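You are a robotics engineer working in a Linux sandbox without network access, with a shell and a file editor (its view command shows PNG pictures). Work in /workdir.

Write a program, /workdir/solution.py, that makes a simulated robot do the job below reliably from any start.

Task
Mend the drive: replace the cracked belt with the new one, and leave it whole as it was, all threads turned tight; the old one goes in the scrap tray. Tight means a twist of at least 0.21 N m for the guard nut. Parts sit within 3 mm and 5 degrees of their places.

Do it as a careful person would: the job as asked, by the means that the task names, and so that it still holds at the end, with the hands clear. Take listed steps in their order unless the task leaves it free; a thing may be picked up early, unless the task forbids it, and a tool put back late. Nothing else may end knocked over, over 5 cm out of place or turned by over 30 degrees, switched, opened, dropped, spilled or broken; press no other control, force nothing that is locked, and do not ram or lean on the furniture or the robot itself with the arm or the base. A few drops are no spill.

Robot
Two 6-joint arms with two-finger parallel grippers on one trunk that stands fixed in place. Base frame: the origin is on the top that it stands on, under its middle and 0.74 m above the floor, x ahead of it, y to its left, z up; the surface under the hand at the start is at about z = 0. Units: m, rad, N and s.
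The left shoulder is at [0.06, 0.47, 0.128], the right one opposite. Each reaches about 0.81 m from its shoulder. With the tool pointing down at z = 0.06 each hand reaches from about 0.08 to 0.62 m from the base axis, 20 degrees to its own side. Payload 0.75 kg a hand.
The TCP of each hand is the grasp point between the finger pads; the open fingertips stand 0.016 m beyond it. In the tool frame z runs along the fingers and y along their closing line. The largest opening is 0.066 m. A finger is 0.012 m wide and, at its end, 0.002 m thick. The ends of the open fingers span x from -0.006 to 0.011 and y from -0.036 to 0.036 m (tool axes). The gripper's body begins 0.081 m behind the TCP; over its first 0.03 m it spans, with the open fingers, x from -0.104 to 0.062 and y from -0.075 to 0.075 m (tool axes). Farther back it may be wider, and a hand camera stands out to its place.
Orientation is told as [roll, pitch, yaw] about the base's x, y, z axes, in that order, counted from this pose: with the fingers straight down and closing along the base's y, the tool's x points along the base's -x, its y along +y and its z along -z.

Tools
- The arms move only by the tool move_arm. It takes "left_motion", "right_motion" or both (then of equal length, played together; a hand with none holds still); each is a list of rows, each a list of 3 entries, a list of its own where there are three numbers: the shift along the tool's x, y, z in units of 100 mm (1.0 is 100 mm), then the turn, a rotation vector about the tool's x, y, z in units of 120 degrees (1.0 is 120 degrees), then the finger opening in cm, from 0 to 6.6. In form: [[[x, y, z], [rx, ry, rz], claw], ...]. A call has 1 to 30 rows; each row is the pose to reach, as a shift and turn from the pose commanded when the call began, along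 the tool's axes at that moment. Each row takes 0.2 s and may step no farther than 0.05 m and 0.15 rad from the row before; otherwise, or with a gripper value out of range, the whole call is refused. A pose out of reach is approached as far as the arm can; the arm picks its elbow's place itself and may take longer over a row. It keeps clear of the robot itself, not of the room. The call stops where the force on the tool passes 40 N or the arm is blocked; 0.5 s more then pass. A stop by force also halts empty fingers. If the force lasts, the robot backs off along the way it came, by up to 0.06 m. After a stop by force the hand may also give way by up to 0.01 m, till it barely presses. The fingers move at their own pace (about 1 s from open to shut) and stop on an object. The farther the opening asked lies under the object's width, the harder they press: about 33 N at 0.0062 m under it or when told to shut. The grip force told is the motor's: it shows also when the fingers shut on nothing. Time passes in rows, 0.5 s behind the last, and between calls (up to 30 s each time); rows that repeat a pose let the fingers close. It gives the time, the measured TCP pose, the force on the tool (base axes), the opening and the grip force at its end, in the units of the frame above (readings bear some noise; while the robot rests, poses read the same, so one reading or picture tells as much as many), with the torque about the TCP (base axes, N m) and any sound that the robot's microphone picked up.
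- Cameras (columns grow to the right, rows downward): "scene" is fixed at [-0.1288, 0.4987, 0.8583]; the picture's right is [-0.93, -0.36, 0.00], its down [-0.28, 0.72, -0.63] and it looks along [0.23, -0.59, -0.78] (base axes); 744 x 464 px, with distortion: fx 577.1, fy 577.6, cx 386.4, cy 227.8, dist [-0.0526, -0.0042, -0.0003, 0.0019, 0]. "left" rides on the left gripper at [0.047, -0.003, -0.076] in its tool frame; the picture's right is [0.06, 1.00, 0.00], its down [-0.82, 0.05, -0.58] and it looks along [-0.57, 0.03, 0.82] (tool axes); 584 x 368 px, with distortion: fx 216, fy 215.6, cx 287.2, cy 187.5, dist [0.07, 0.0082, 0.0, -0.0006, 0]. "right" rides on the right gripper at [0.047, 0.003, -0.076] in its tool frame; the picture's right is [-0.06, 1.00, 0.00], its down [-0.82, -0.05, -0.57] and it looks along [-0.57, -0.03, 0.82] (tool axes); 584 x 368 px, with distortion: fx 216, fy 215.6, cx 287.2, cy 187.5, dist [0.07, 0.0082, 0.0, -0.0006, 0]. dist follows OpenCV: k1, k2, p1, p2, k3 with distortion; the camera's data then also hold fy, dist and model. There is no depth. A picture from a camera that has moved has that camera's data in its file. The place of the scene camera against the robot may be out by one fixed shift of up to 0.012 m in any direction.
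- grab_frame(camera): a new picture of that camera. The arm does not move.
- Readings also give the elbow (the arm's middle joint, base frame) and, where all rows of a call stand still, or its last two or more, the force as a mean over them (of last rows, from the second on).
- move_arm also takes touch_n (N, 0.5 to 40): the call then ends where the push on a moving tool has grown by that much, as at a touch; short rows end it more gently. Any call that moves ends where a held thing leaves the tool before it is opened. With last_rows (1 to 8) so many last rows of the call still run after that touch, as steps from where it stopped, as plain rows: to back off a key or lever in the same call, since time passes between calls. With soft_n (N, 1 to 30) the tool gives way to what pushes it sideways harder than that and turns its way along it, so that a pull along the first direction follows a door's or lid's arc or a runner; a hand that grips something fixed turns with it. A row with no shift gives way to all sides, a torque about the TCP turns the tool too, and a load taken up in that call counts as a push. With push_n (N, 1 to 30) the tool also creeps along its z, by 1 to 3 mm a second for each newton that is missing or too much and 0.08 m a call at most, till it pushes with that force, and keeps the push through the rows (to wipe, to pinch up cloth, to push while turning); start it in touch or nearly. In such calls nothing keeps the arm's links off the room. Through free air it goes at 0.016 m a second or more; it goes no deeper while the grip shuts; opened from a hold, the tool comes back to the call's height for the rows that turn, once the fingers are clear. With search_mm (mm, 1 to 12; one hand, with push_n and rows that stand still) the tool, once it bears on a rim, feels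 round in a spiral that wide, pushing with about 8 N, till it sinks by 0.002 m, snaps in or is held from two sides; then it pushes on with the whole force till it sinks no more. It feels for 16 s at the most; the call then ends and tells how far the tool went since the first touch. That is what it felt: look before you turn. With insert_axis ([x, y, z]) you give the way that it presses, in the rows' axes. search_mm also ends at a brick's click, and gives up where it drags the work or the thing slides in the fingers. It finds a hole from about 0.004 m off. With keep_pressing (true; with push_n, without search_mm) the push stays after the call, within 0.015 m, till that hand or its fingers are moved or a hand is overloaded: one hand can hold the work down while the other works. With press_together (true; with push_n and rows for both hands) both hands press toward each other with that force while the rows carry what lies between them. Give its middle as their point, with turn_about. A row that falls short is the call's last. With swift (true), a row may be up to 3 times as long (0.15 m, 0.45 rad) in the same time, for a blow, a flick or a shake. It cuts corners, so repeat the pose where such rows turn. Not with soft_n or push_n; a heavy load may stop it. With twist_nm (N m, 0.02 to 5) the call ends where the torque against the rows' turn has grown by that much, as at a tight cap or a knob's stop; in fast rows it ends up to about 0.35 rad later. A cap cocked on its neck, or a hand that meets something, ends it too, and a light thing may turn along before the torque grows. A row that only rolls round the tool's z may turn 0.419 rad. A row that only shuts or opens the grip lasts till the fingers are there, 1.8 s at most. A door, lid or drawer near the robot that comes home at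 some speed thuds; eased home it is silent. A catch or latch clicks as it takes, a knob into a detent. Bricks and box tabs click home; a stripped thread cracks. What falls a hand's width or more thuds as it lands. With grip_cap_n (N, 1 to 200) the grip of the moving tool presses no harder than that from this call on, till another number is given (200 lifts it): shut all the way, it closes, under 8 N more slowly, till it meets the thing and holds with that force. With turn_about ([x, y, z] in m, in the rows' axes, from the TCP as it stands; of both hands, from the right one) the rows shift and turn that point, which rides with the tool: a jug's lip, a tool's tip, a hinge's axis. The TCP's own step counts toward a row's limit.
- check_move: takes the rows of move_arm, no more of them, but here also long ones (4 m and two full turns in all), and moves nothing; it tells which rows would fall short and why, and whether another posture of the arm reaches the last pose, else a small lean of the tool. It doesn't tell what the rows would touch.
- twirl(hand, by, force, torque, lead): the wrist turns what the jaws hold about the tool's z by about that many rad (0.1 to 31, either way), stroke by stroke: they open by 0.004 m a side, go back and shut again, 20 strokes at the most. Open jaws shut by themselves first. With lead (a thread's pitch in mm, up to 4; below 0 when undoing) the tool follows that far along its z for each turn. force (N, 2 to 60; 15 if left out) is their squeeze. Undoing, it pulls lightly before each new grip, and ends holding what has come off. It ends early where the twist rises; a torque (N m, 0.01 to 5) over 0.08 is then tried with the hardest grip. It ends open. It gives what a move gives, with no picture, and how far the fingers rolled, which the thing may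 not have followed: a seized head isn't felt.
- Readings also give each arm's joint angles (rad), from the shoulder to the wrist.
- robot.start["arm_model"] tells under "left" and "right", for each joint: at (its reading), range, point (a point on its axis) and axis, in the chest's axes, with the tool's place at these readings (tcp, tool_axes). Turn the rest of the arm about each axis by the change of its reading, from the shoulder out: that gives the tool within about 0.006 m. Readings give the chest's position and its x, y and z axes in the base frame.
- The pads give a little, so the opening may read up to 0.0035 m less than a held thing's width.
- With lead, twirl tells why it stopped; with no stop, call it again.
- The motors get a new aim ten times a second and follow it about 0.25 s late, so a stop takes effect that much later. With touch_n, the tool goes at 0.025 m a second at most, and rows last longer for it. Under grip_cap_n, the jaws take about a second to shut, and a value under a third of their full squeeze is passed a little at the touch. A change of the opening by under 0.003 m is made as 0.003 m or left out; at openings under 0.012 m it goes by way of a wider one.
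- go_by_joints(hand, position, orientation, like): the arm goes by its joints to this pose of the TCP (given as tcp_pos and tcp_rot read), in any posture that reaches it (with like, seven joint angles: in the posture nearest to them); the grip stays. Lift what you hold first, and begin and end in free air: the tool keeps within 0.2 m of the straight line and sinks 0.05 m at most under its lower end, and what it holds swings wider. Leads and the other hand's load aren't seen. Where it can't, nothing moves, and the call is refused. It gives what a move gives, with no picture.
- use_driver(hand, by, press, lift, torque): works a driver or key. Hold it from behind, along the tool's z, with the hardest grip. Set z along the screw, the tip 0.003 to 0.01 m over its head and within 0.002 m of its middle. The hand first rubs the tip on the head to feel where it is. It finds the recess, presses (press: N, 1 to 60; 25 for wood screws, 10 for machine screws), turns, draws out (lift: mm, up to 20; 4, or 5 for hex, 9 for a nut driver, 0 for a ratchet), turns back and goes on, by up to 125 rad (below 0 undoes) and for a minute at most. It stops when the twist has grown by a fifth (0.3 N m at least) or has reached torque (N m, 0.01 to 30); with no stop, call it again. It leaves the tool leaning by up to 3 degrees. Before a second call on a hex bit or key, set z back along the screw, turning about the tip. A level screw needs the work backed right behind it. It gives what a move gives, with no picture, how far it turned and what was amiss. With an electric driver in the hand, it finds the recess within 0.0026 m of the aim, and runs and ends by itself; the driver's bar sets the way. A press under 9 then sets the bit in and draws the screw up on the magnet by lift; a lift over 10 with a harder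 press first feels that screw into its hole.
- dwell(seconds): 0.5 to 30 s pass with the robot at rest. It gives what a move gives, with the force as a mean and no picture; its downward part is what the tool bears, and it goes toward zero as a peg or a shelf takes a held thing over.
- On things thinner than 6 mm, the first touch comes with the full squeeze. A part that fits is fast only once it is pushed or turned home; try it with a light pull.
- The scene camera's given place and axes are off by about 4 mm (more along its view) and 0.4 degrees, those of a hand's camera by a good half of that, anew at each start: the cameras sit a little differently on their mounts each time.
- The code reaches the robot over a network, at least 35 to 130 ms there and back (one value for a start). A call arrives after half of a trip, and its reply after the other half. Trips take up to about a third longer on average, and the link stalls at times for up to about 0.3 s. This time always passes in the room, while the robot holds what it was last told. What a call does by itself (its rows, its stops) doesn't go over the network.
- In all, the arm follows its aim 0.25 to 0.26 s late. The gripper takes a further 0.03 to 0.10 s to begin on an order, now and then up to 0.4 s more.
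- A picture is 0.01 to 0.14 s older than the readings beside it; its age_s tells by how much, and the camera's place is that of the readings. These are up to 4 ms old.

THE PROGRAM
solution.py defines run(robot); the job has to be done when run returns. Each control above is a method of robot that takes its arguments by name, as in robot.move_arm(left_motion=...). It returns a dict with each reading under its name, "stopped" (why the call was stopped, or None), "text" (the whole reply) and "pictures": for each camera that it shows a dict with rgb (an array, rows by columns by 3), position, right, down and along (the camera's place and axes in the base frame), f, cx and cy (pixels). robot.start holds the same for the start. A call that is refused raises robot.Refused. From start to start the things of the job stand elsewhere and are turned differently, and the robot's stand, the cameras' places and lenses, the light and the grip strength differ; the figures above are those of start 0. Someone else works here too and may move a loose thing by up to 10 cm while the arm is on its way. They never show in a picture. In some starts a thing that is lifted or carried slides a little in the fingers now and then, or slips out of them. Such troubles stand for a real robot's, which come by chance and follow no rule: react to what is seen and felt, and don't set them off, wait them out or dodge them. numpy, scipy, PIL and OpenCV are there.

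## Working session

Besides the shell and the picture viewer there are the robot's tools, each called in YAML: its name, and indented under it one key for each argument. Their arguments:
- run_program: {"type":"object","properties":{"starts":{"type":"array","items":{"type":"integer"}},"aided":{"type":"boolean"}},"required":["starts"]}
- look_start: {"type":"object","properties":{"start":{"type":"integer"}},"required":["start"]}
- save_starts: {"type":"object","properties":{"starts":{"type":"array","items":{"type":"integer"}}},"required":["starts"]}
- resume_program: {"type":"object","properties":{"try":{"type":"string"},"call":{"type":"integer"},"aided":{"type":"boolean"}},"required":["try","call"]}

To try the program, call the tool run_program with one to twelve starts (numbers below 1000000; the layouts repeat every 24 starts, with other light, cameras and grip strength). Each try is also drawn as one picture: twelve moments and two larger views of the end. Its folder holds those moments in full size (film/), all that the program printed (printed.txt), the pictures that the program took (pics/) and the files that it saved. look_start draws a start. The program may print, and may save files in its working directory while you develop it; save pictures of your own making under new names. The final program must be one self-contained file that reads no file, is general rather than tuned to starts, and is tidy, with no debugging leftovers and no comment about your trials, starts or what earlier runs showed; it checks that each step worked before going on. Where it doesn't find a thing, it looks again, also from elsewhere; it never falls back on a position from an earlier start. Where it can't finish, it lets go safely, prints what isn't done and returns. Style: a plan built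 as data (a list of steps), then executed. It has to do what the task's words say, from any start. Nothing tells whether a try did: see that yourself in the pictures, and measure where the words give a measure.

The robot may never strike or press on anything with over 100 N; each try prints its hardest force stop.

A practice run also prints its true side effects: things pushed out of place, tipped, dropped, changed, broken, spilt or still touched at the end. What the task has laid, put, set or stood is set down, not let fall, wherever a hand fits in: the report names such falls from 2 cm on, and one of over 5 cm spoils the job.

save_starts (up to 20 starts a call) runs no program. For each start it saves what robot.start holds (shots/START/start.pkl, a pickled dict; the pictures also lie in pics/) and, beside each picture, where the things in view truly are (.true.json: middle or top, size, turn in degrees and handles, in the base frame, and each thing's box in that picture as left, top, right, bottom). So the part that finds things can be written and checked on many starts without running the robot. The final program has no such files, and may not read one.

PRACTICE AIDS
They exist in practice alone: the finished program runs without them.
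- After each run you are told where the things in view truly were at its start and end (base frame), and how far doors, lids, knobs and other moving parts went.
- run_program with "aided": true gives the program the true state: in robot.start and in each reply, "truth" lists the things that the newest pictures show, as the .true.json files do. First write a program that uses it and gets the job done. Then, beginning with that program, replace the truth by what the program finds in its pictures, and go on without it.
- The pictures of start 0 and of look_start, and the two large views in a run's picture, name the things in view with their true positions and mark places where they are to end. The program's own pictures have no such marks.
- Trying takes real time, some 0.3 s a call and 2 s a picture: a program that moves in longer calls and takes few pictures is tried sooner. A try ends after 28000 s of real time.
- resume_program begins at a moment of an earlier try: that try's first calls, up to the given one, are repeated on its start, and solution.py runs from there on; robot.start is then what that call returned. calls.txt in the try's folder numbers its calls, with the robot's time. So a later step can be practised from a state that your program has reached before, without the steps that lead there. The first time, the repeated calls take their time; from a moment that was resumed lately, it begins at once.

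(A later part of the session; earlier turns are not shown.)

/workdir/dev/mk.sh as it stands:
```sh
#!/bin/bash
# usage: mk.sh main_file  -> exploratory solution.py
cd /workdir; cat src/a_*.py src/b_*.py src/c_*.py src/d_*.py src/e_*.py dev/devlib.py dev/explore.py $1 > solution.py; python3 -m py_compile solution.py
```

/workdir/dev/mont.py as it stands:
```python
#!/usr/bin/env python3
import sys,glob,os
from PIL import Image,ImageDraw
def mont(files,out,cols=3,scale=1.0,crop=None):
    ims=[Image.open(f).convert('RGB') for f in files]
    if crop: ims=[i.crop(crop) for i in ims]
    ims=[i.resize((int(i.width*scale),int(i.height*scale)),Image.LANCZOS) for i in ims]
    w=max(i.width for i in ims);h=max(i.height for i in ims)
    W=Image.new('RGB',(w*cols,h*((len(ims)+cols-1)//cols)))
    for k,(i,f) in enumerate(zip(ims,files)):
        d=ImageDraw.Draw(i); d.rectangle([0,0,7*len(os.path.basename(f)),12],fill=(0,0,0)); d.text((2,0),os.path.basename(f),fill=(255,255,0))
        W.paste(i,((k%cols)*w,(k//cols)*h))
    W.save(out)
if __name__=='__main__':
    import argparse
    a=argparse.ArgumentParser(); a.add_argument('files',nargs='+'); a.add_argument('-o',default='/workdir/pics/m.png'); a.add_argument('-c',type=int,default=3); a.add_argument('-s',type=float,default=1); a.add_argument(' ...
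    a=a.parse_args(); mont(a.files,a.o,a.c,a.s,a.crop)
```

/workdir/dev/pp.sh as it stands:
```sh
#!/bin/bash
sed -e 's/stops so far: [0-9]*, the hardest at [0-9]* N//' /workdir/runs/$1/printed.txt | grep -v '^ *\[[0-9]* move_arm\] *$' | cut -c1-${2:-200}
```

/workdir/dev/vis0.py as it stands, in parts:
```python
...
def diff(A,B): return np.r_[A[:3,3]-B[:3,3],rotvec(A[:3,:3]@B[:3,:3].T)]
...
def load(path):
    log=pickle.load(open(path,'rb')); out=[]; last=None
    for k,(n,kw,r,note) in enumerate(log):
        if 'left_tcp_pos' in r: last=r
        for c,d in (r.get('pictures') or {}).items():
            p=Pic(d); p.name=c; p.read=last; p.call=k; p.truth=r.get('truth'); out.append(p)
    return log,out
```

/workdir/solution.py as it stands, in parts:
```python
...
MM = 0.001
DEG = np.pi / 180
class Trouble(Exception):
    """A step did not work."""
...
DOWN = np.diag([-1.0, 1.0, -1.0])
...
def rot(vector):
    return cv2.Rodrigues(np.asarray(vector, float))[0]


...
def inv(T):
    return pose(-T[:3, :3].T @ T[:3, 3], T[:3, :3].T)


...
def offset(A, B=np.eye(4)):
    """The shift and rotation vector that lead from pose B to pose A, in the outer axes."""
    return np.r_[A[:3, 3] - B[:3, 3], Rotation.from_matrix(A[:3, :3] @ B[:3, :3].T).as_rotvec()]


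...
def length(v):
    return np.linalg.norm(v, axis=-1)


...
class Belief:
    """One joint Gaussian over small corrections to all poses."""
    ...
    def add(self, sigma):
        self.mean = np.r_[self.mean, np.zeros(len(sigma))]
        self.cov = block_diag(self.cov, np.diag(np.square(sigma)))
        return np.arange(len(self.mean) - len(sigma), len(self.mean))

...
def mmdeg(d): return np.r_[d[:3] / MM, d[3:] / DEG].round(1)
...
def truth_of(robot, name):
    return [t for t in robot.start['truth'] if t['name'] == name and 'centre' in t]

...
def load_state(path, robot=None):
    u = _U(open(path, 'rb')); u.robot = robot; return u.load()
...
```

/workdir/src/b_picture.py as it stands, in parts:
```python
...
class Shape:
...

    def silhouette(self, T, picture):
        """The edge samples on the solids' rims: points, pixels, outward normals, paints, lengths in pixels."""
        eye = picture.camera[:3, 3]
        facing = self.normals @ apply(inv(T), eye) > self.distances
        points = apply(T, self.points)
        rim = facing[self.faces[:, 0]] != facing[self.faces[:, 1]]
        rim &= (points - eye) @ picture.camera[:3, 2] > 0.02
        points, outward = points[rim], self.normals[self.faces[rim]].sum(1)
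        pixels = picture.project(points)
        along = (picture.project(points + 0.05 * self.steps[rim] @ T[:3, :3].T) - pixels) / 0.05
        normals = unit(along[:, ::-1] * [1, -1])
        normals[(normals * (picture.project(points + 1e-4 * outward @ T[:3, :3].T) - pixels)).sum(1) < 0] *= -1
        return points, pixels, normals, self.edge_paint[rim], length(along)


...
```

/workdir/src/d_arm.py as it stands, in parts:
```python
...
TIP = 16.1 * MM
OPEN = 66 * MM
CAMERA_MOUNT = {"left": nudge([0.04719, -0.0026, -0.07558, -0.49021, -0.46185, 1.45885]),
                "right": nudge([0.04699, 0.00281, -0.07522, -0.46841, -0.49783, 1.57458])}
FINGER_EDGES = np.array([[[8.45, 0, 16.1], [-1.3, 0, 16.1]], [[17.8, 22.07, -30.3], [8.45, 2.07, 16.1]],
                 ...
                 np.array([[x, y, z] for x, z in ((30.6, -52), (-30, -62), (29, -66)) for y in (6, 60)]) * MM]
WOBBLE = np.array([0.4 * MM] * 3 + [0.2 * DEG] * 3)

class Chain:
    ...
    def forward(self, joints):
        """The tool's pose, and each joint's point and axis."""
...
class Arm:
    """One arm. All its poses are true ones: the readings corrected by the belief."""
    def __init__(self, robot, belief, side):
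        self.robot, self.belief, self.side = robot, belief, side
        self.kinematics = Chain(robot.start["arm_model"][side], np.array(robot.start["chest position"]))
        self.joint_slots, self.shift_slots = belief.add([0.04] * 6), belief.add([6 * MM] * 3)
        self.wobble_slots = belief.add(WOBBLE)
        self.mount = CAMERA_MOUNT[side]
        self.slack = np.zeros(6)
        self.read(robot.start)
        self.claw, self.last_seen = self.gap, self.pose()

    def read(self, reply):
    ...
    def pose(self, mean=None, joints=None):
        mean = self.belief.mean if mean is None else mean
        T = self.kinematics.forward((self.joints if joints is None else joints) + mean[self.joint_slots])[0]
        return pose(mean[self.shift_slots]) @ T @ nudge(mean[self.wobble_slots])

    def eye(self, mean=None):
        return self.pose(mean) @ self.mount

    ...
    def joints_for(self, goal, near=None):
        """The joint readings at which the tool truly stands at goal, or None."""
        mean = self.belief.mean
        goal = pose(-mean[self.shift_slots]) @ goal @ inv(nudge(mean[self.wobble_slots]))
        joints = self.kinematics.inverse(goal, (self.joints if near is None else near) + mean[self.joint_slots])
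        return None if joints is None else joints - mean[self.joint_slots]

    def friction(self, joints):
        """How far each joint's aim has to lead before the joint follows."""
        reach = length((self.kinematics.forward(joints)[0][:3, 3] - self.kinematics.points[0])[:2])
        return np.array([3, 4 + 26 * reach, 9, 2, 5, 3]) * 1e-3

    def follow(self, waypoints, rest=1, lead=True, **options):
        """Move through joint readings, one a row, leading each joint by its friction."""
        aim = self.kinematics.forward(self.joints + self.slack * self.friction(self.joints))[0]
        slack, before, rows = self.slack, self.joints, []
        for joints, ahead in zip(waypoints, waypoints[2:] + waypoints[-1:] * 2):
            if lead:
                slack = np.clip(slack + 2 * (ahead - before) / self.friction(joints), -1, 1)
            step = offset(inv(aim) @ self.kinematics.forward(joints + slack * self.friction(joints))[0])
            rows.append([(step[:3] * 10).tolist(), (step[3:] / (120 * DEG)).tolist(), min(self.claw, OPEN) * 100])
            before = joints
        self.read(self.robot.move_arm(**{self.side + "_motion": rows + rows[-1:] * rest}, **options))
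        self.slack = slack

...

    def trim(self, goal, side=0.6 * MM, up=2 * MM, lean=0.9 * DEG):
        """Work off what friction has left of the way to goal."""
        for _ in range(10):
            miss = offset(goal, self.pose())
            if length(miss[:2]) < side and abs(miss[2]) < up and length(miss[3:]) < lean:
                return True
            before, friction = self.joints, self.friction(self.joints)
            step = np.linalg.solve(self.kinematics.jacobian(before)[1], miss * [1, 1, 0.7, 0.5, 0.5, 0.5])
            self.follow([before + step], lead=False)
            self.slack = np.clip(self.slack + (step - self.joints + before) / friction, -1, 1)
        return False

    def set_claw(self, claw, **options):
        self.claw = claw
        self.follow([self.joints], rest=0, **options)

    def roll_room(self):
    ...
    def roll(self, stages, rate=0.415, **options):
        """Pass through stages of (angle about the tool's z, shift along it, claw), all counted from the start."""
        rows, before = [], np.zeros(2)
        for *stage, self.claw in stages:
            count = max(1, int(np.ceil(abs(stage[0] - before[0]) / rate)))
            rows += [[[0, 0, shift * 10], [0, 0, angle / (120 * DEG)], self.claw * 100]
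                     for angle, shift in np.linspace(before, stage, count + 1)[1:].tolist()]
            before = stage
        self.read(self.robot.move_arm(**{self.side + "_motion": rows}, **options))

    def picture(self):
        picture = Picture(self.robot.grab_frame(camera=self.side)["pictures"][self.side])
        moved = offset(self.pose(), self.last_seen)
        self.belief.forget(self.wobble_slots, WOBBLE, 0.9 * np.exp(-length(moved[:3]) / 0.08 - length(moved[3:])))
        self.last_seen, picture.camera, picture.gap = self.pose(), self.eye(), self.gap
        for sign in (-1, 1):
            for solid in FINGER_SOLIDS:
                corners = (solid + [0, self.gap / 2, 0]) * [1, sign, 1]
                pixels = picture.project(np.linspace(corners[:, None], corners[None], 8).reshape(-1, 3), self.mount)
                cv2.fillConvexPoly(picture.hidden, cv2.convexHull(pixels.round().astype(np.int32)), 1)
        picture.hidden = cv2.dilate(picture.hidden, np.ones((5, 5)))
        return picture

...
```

View /workdir/pics/m.png

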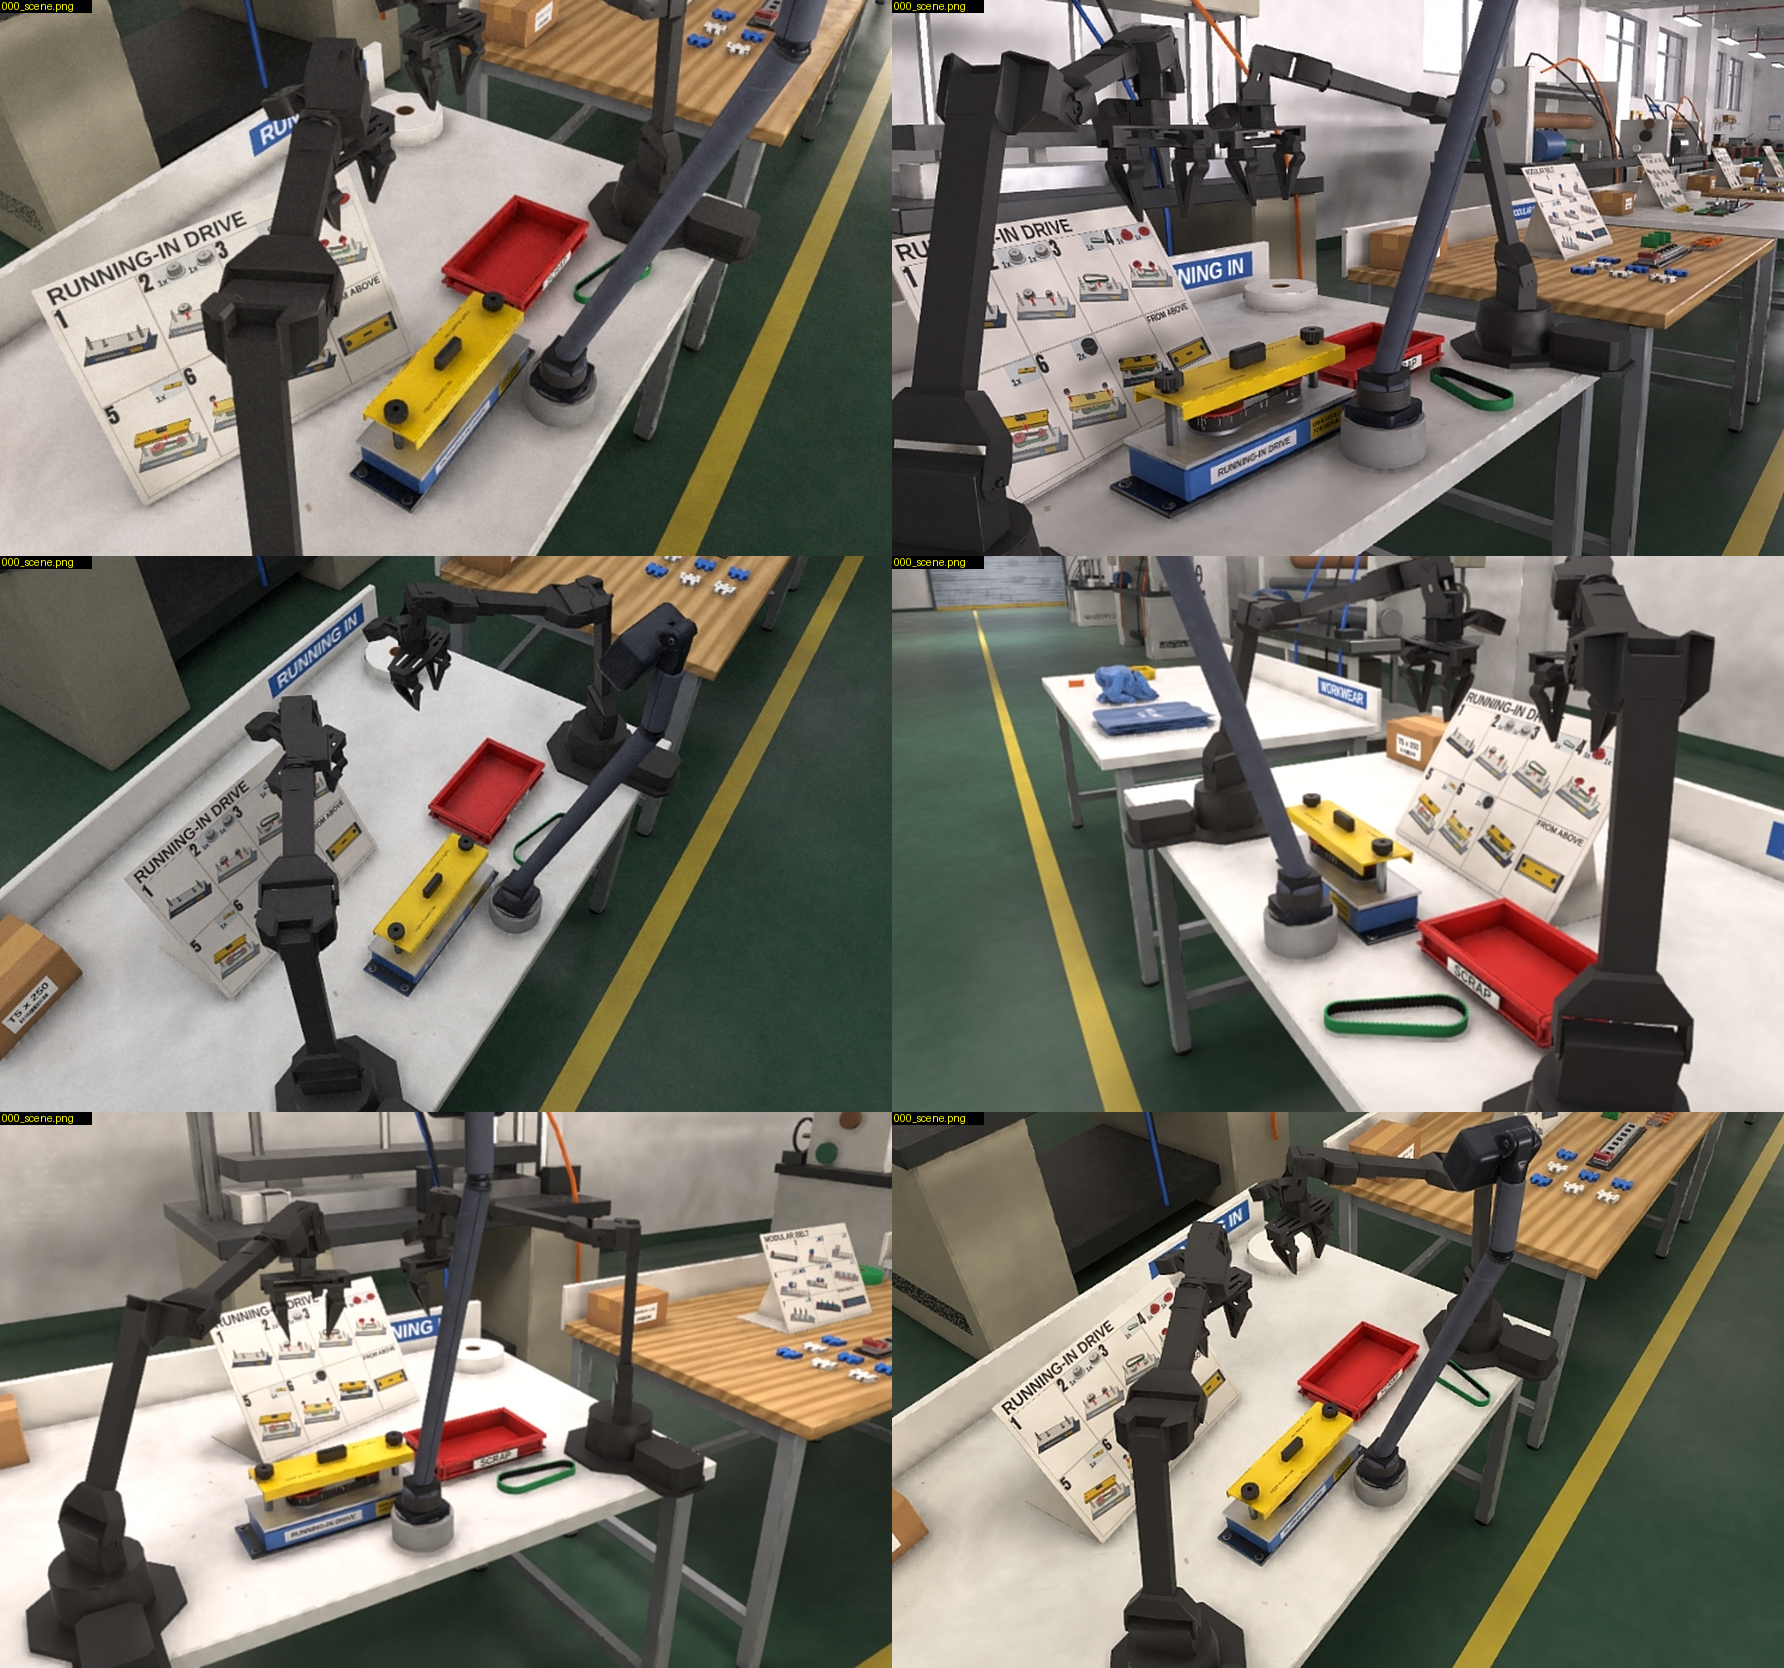

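```bash
cd /workdir && python3 - <<'E'
import pickle,numpy as np
np.set_printoptions(suppress=True,linewidth=200,precision=4)
for i in (0,2,12):
    st=pickle.load(open(f'shots/{i}/start.pkl','rb'))
    print(i,st['chest position'],st['chest axes'], st['pictures']['scene']['position'])
for s in ('left','right'):
    m=st['arm_model'][s]
    for k in m: print(s,k,np.array(m[k]).tolist() if not isinstance(m[k],str) else m[k])
print([k for k in st])
import sys; sys.path.insert(0,'.')
from solution import *
for f in ('012_start0/state066.pkl','013_start0/state036.pkl'):
    s=load_state('runs/'+f)
    for a in (s.near,s.far): print(a.side,s.belief.mean[a.joint_slots]/DEG,s.belief.mean[a.shift_slots]/MM)
E
dev/pp.sh 016_start0 220 | head -40; cat runs/016_start0/calls.txt | head -20
```

```text
0 [0.0001, 0.0, 0.128] [[1.0, 0.0004, 0.0], [-0.0004, 1.0, 0.0], [0.0, 0.0, 1.0]] [-0.1288  0.4987  0.8583]
2 [-0.0001, 0.0001, 0.1279] [[1.0, -0.0002, 0.0], [0.0002, 1.0, 0.0], [0.0, 0.0, 1.0]] [ 0.9809 -0.6558  0.8067]
12 [-0.0001, -0.0001, 0.128] [[1.0, -0.0002, 0.0], [0.0002, 1.0, 0.0], [0.0, 0.0, 1.0]] [ 1.1667 -1.3019  0.6105]
left at [0.0014, -0.05777, 0.0, 1.47655, -0.0014, 1.73311, 0.00035]
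left range [[-3.05433, 3.05433], [-1.81514, 1.22173], [0.0, 0.0], [0.03491, 3.10669], [-3.05433, 3.05433], [-1.8326, 2.19911], [-3.05433, 3.05433]]
left point [[0.06, 0.47, -0.048], [0.06, 0.47, 0.0], [0.06, 0.47, 0.0], [0.1021, 0.4699, 0.303], [0.2998, 0.4697, 0.3332], [0.3987, 0.4695, 0.3484], [0.3976, 0.4696, 0.2436]]
left axis [[0.0, 0.0, -1.0], [0.0015, 1.0, 0.0], [0.0, 0.0, 0.0], [0.0015, 1.0, 0.0], [-0.9885, 0.0014, -0.1513], [0.0013, 1.0, 0.0013], [0.0104, -0.0014, 0.9999]]
left slides [False, False, False, False, False, False, False]
left tcp [0.3967, 0.4698, 0.1486]
left tool_axes [[-1.0, 0.0001, 0.0096], [0.0001, 1.0, 0.0014], [-0.0096, 0.0014, -1.0]]
right at [0.12322, -0.0192, 0.0, 1.41459, -0.00087, 1.75563, 0.122]
right range [[-3.05433, 3.05433], [-1.81514, 1.22173], [0.0, 0.0], [0.03491, 3.10669], [-3.05433, 3.05433], [-1.8326, 2.19911], [-3.05433, 3.05433]]
right point [[0.06, -0.47, -0.048], [0.06, -0.47, 0.0], [0.06, -0.47, 0.0], [0.1134, -0.4634, 0.3011], [0.3088, -0.4392, 0.336], [0.4065, -0.4271, 0.3535], [0.4056, -0.4273, 0.2488]]
right axis [[0.0, 0.0, 1.0], [-0.1229, 0.9924, 0.0], [0.0, 0.0, 0.0], [-0.1229, 0.9924, 0.0], [0.9772, 0.121, 0.1746], [-0.1228, 0.9924, -0.0009], [-0.0091, -0.002, -1.0]]
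right slides [False, False, False, False, False, False, False]
right tcp [0.4048, -0.4275, 0.1538]
right tool_axes [[-1.0, -0.0002, 0.0083], [-0.0002, 1.0, -0.002], [-0.0083, -0.002, -1.0]]
['stopped', 'text', 'clock', 'left_tcp_pos', 'left_tcp_rot', 'left_wrist_force', 'left_torque', 'left_finger_gap', 'left_gripper_force', 'left_joint angles', 'left_elbow', 'right_tcp_pos', 'right_tcp_rot', 'right_wrist_force', 'right_torque', 'right_finger_gap', 'right_gripper_force', 'right_joint angles', 'right_elbow', 'chest position', 'chest axes', 'pictures', 'arm_model']
left [-0.1362  0.2561  0.8959 -0.0405 -0.3488  1.8518] [0.8273 0.8644 6.9134]
right [0. 0. 0. 0. 0. 0.] [0. 0. 0.]
left [-0.108   0.2567  0.8958 -0.0421 -0.3495  1.8504] [0.9369 0.9151 6.9161]
right [-0.6186 -0.3866  0.5136  0.1162  2.9186 -5.9427] [ 2.5435  2.5487 -4.3136]
go 1 [ 0.2  -0.3   0.28] err [-1.9 -3.8 -1.1  0.1  0.3 -0. ]  F [2.  3.8 2.3] gap 0.0659 None
go 2 [0.12 0.26 0.22] err [-0.   1.5 -0.7  0.2 -0.3  0.1]  F [ 2.2 -3.4  2.7] gap 0.0659 None
mount 0.7638888888888888
look 3 left arm moved [2.7 2.5 1.2 0.7 0.2 1.7] {'drive': (218, 0.97), 'guard': (532, 1.0), 'nut0': (104, 1.0), 'nut1': (67, 1.0)} 0.9s
go 4 [0.12 0.22 0.17] err [ 0.5 -0.9 -1.2 -0.2 -0.2  0. ]  F [ 0.5 -0.2  1.9] gap 0.0659 None
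look 5 left arm moved [-1.1 -0.1 -1.1 -0.1 -0.1  0. ] {'drive': (286, 0.99), 'guard': (583, 0.98), 'nut0': (160, 1.0), 'nut1': (57, 1.0)} 1.6s
go 6 [0.12 0.1  0.18] err [ 0.7 -1.   0.   0.3 -0.  -0. ]  F [-0.1  6.  -2.6] gap 0.0659 None
look 7 left arm moved [-0.2  0.1  2.2 -0.2 -0.1  0.1] {'drive': (0, 0.0), 'guard': (742, 0.96), 'nut0': (0, 0.0), 'nut1': (112, 1.0)} 1.0s
go 8 [0.12 0.04 0.17] err [ 0.7  1.9 -1.8  0.1  0.  -0.2]  F [-0.8  6.6 -2.2] gap 0.0659 None
look 9 left arm moved [-0.1 -0.3  0.4 -0.1  0.1  0.1] {'drive': (0, 0.0), 'guard': (622, 0.99), 'nut0': (0, 0.0), 'nut1': (130, 1.0)} 0.3s
go 10 [0.12  0.212 0.16 ] err [-2.4 -1.5  1.2  0.1 -0.1  0.1] trim 1 [-0.1  0.3  0.2  0.1 -0.1  0.1] F [ 0.8 -4.7  1.7] gap 0.042 None
look 12 left arm moved [ 0.1  0.  -0.4  0.   0.   0. ] {'drive': (301, 1.0), 'guard': (623, 1.0), 'nut0': (172, 1.0), 'nut1': (91, 1.0)} 0.5s
go 13 [0.12  0.212 0.129] err [ 0.7  0.2  0.7 -0.4 -0.   0.1] trim 5 [-0.3  0.1 -1.2  0.2  0.2  0.1] F [-1.9  4.6 -2.7] gap 0.042 None
held j6 -14.1 torque [-0.26 -0.15  0.01] F [-1.9  4.1 -0.6] 0.0289 33.0 None
   TRUTH [('guard nut', [0.12, 0.212, 0.117], -90.0, 0), ('guard nut', [0.12, -0.012, 0.117], -90.0, 0)]
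undo 3 j6 -11.7 torque [-0.2  -0.22 -0.1 ] F [-2.5  3.5 -0.5] 0.0289 32.9 None
undo 6 j6 -8.4 torque [-0.27 -0.23 -0.1 ] F [-2.1  3.4  0.1] 0.0289 32.6 None
undo 9 j6 -5.7 torque [ 0.05 -0.14 -0.09] F [-1.6  1.7  0. ] 0.0289 32.2 None
undo 12 j6 -2.4 torque [-0.03  0.14 -0.06] F [-1.2  2.6 -0.8] 0.0289 32.9 None
undo 15 j6 0.5 torque [-0.04  0.18 -0.06] F [-1.1  3.2  0.3] 0.0289 32.5 None
undo 18 j6 3.3 torque [-0.16  0.09 -0.08] F [-2.9  4.7 -5.7] 0.0289 32.6 None
undo 21 j6 7.0 torque [-0.09  0.25 -0.02] F [0.1 3.3 0.2] 0.0289 32.2 None
undo 24 j6 9.8 torque [-0.04  0.27 -0.02] F [-0.2  2.1  0.8] 0.0289 32.6 None
undo 27 j6 12.8 torque [-0.11  0.26 -0.06] F [0.2 2.5 0.9] 0.0289 33.3 None
undo 30 j6 15.7 torque [-0.21  0.28 -0.06] F [-0.9  6.  -0.6] 0.0289 32.7 None
undo 33 j6 18.8 torque [-0.17  0.15 -0.1 ] F [-0.7  3.8 -3.5] 0.0289 32.8 None
undo 36 j6 21.7 torque [-0.27  0.14 -0.04] F [-1.5  5.  -3.7] 0.0289 32.6 None
   TRUTH [('guard nut', [0.12, 0.212, 0.117], -54.0, 0), ('guard nut', [0.12, -0.012, 0.117], -90.0, 0)]
undone j6 51.3 torque [-0.14  0.21  0.  ] F [-0.4  2.7 -3.9] 0.0289 33.1 None
   TRUTH [('guard nut', [0.12, 0.212, 0.117], -24.0, 0), ('guard nut', [0.12, -0.012, 0.117], -90.0, 0)]
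back j6 32.2 torque [-0.04 -0.17  0.04] F [-2.4  4.7 -4.6] 0.0289 33.2 None
do -42 j6 28.0 torque [-0.03 -0.14  0.05] F [-2.5  5.2 -3.2] 0.0289 33.2 None
do -38 j6 24.1 torque [-0.09 -0.16  0.08] F [-2.2  1.1 -2.2] 0.0289 33.1 None
do -34 j6 20.1 torque [-0.02 -0.26  0.07] F [-1.8  3.9 -3.5] 0.0289 33.3 None
do -30 j6 16.1 torque [-0.07 -0.27  0.04] F [-3.2  4.3 -2.9] 0.0289 33.0 None
do -26 j6 12.3 torque [ 0.01 -0.17  0.06] F [-1.5  1.  -3.1] 0.0289 33.1 None
do -22 j6 8.4 torque [-0.08 -0.11  0.08] F [-1.4  3.2 -4.2] 0.0289 32.7 None
   TRUTH [('guard nut', [0.12, 0.212, 0.117], -68.0, 0), ('guard nut', [0.12, -0.012, 0.117], -90.0, 0)]
do -18 j6 4.5 torque [-0.21 -0.14  0.  ] F [-1.8  4.8 -3.1] 0.0289 33.4 None
do -14 j6 0.6 torque [ 0.04 -0.12  0.07] F [-1.5  2.6  0.4] 0.0289 32.8 None
1 2.5 s move_arm
2 6.7 s move_arm
3 6.8 s grab_frame
4 9.7 s move_arm
5 9.8 s grab_frame
6 12.5 s move_arm
7 12.6 s grab_frame
8 14.1 s move_arm
9 14.2 s grab_frame
10 16.4 s move_arm
11 17.4 s move_arm
12 17.5 s grab_frame
13 19.7 s move_arm
14 20.7 s move_arm
15 21.7 s move_arm
16 22.6 s move_arm
17 23.6 s move_arm
18 24.6 s move_arm
19 25.8 s move_arm
20 25.8 s grab_frame
```

```bash
cd /workdir && python3 dev/mont.py shots/{2,4,7,12,13,21}/pics/000_scene.png -c 2 -s 1.1
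```

```text
(no output)
```

View /workdir/pics/m.png

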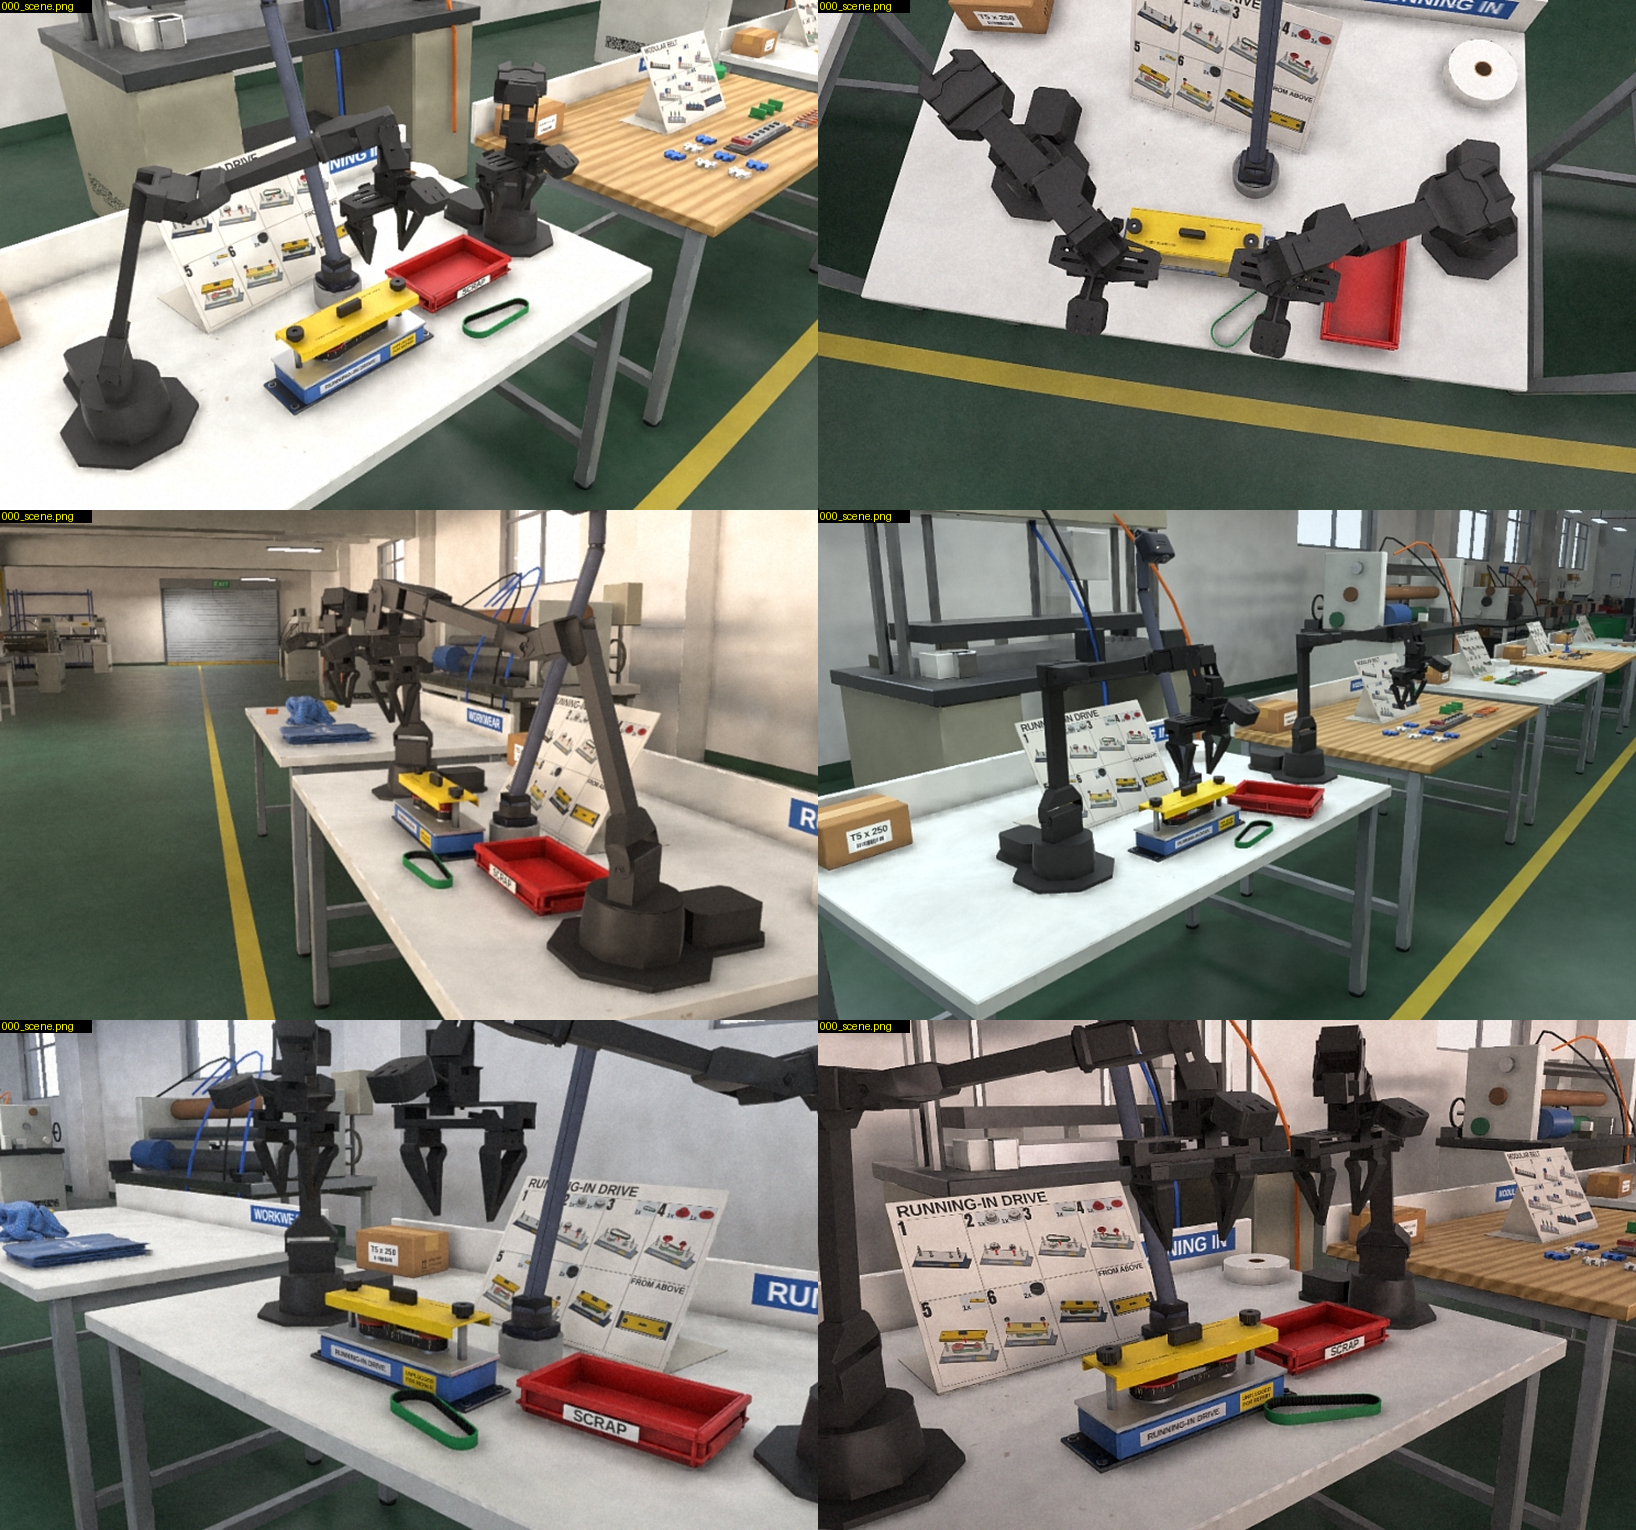

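```bash
cd /workdir && cp -r src src_v0 && cp solution.py dev/old_solution.py && python3 - <<'E'
import re
p='src/d_arm.py'; s=open(p).read()
a=s.index('    def follow(self'); b=s.index('    def trim(self')
new='''    def polar(self, T):
        """A tool pose as bearing, reach and height from the shoulder, two leans and the wrist's swing."""
        x, y = (T[:3, 3] - self.shoulder)[:2]
        bearing = np.arctan2(y, x)
        angles = Rotation.from_matrix(rot([0, 0, -bearing]) @ T[:3, :3] @ DOWN).as_euler("XYZ")
        return np.r_[bearing, np.hypot(x, y), T[2, 3], angles]

    def cartesian(self, polars):
        """The tool poses of polar ones."""
        bearing, reach, z = np.transpose(polars)[:3]
        T = np.tile(np.eye(4), (len(polars), 1, 1))
        T[:, :3, 3] = self.shoulder * [1, 1, 0] + np.c_[reach * np.cos(bearing), reach * np.sin(bearing), z]
        turn = Rotation.from_euler("z", bearing[:, None]) * Rotation.from_euler("XYZ", np.array(polars)[:, 3:])
        T[:, :3, :3] = turn.as_matrix() @ DOWN
        return T

    def stretch(self, poses):
        """How far the wrist is from the shoulder at each tool pose."""
        return length(poses[..., :3, 3] - HAND_LENGTH * poses[..., :3, 2] - self.shoulder)

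    def way(self, corners, pace):
        """The tool poses, one a row, from here through polar corners; the first and last steps are short."""
        corners = np.array([self.polar(self.pose()), *corners])
        change = np.diff(corners, axis=0)
        far = length(np.c_[change[:, 0] * np.maximum(corners[1:, 1], corners[:-1, 1]), change[:, 1:3]])
        turn = np.abs(change[:, 0] + change[:, 5]) + length(change[:, 3:5])
        rows = np.cumsum(np.r_[0, np.maximum(far / pace, np.maximum(turn, np.abs(change[:, 5])) / 0.11) + 1e-6])
        count = int(rows[-1]) + 1
        shares = np.cumsum([0.5] + [1] * (count - 1) + [0.5] if count > 2 else [1] * count) / count
        return self.cartesian(np.transpose([np.interp(shares * rows[-1], rows, column) for column in corners.T]))

    def follow(self, waypoints, rest=1, lead=True, wound=0.5, **options):
        """Move through joint readings, one a row, leading each joint by its friction.

        The share wound of what the joints fall short of is taken to stay in them as a spring's tension.
        """
        before, slack, rows = self.joints + self.owed, self.slack, [np.zeros(6)]
        aim = self.kinematics.forward(before + slack * self.friction(before))[0]
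        for joints, ahead in zip(waypoints, waypoints[2:] + waypoints[-1:] * 2):
            if lead:
                slack = np.clip(slack + 2 * (ahead - before) / self.friction(joints), -1, 1)
            step = offset(inv(aim) @ self.kinematics.forward(joints + slack * self.friction(joints))[0])
            count = int(max(length((step - rows[-1])[:3]) / 0.048, length((step - rows[-1])[3:]) / 0.145)) + 1
            rows.extend(np.linspace(rows[-1], step, count + 1)[1:])
            before = joints
        self.send([(row, self.claw) for row in rows[1:] + rows[-1:] * rest], **options)
        if not self.stopped:
            self.slack, self.owed = slack, wound * (waypoints[-1] - self.joints)

    def send(self, rows, **options):
        """Play rows of (shift and turn, claw)."""
        motion = [[(step[:3] * 10).tolist(), (step[3:] / (120 * DEG)).tolist(), claw * 100] for step, claw in rows]
        self.read(self.robot.move_arm(**{self.side + "_motion": motion}, **options))
        if self.stopped:
            self.slack, self.owed = np.zeros(6), np.zeros(6)

    def move(self, corners, claw=None, pace=35 * MM, **options):
        """Go through polar corners; False if the move was stopped."""
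        self.claw, waypoints = self.claw if claw is None else claw, [self.joints]
        for T in self.way(corners, pace):
            waypoints.append(self.joints_for(T, waypoints[-1]))
            if waypoints[-1] is None:
                raise Trouble(f"the way of the {self.side} arm is out of its reach")
        for part in np.array_split(waypoints[1:], 1 + len(waypoints) // 27):
            self.follow(list(part), **options)
            if self.stopped:
                return False
        return True

    def glide(self, goal, claw=None, pace=35 * MM, **options):
        return self.move([self.polar(goal)], claw, pace, **options)

'''
s=s[:a]+new+s[b:]
s=s.replace('''            self.follow([before + step], lead=False)
''','''            self.follow([before + step], lead=False, wound=0)
''')
s=s.replace('''        self.claw = claw
        self.follow([self.joints], rest=0, **options)
''','''        self.claw = claw
        self.send([(np.zeros(6), claw)], **options)
''')
a=s.index('        rows, before = [], np.zeros(2)'); b=s.index('    def picture(self)')
s=s[:a]+'''        rows, before = [], np.zeros(6)
        for angle, shift, self.claw in stages:
            stage = np.array([0, 0, shift, 0, 0, angle])
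            count = max(1, int(np.ceil(abs(angle - before[5]) / rate)))
            rows += [(row, self.claw) for row in np.linspace(before, stage, count + 1)[1:]]
            before = stage
        self.send(rows, **options)

'''+s[b:]
s=s.replace('''        self.slack = np.zeros(6)
        self.read(robot.start)
        self.claw, self.last_seen = self.gap, self.pose()
''','''        self.shoulder = self.kinematics.points[1]
        self.slack, self.owed = np.zeros(6), np.zeros(6)
        self.read(robot.start)
        self.claw, self.last_seen = min(self.gap, OPEN), self.pose()
''')
s=s.replace('''OPEN = 66 * MM
''','''OPEN = 66 * MM
HAND_LENGTH = 0.2
''')
s=s.replace('belief.add([0.04] * 6)','belief.add(JOINT_ERRORS)').replace('WOBBLE = ','JOINT_ERRORS = np.array([1, 1.2, 1.5, 2, 2.5, 3]) * DEG\nWOBBLE = ')
s=s.replace('''        self.last_seen, picture.camera, picture.gap = self.pose(), self.eye(), self.gap
''','''        self.last_seen, picture.camera, picture.gap = self.pose(), self.eye(), self.gap
''')
open(p,'w').write(s)

p='src/b_picture.py'; s=open(p).read()
s=s.replace('''    def silhouette(self''','''    def distance(self, points):
        """About how far the points lie outside the shape."""
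        return np.maximum.reduceat(points @ self.normals.T - self.distances, self.first_plane, axis=1).min(1)

    def silhouette(self''')
open(p,'w').write(s)
E
cat > dev/survey0.py <<'E'
def main(robot):
    B = Belief(); arms = [Arm(robot, B, k) for k in ('left', 'right')]
    g = truth_of(robot, 'belt guard'); 
    for a in arms:
        p = a.polar(a.pose()); up = p.copy(); up[2] = .31
        a.move([up, [0, .25, .31, 0, 0, 0]]); print(a.side, 'rest', a.polar(a.pose()).round(3), a.stopped)
    r = robot.grab_frame(camera='scene'); g = g or [t for t in robot.truth if t['name'] == 'belt guard' and 'centre' in t]
    c = np.array(g[0]['centre'])
    arms.sort(key=lambda a: length(a.shoulder - c))
    for a in arms[::-1]:
        b = a.polar(pose(c))[0]; sg = np.sign(b)
        views = [(0, .25, .31, 60 * sg), (b, .22, .28, 0), (b, .28, .19, 30), (b, .36, .19, -25), (b, .45, .18, 0), (b, .30, .29, 80), (b, .30, .29, -80), (b, .3, .29, -160*sg), (0, .25, .31, 0)]
        for bb, r, z, sw in views:
            v = np.array([bb, r, z, 0, 0, sw * DEG]); p = a.polar(a.pose()); h = max(p[2], z)
            a.move([np.r_[p[:2], h, p[3:]], np.r_[v[:2], h, v[3:]], v])
            print(a.side, v.round(2), 'err', mmdeg(offset(a.pose(), a.cartesian([v])[0])), a.stopped)
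            robot.grab_frame(camera=a.side)
E
dev/mk.sh dev/survey0.py && echo ok
```

```text
ok
```

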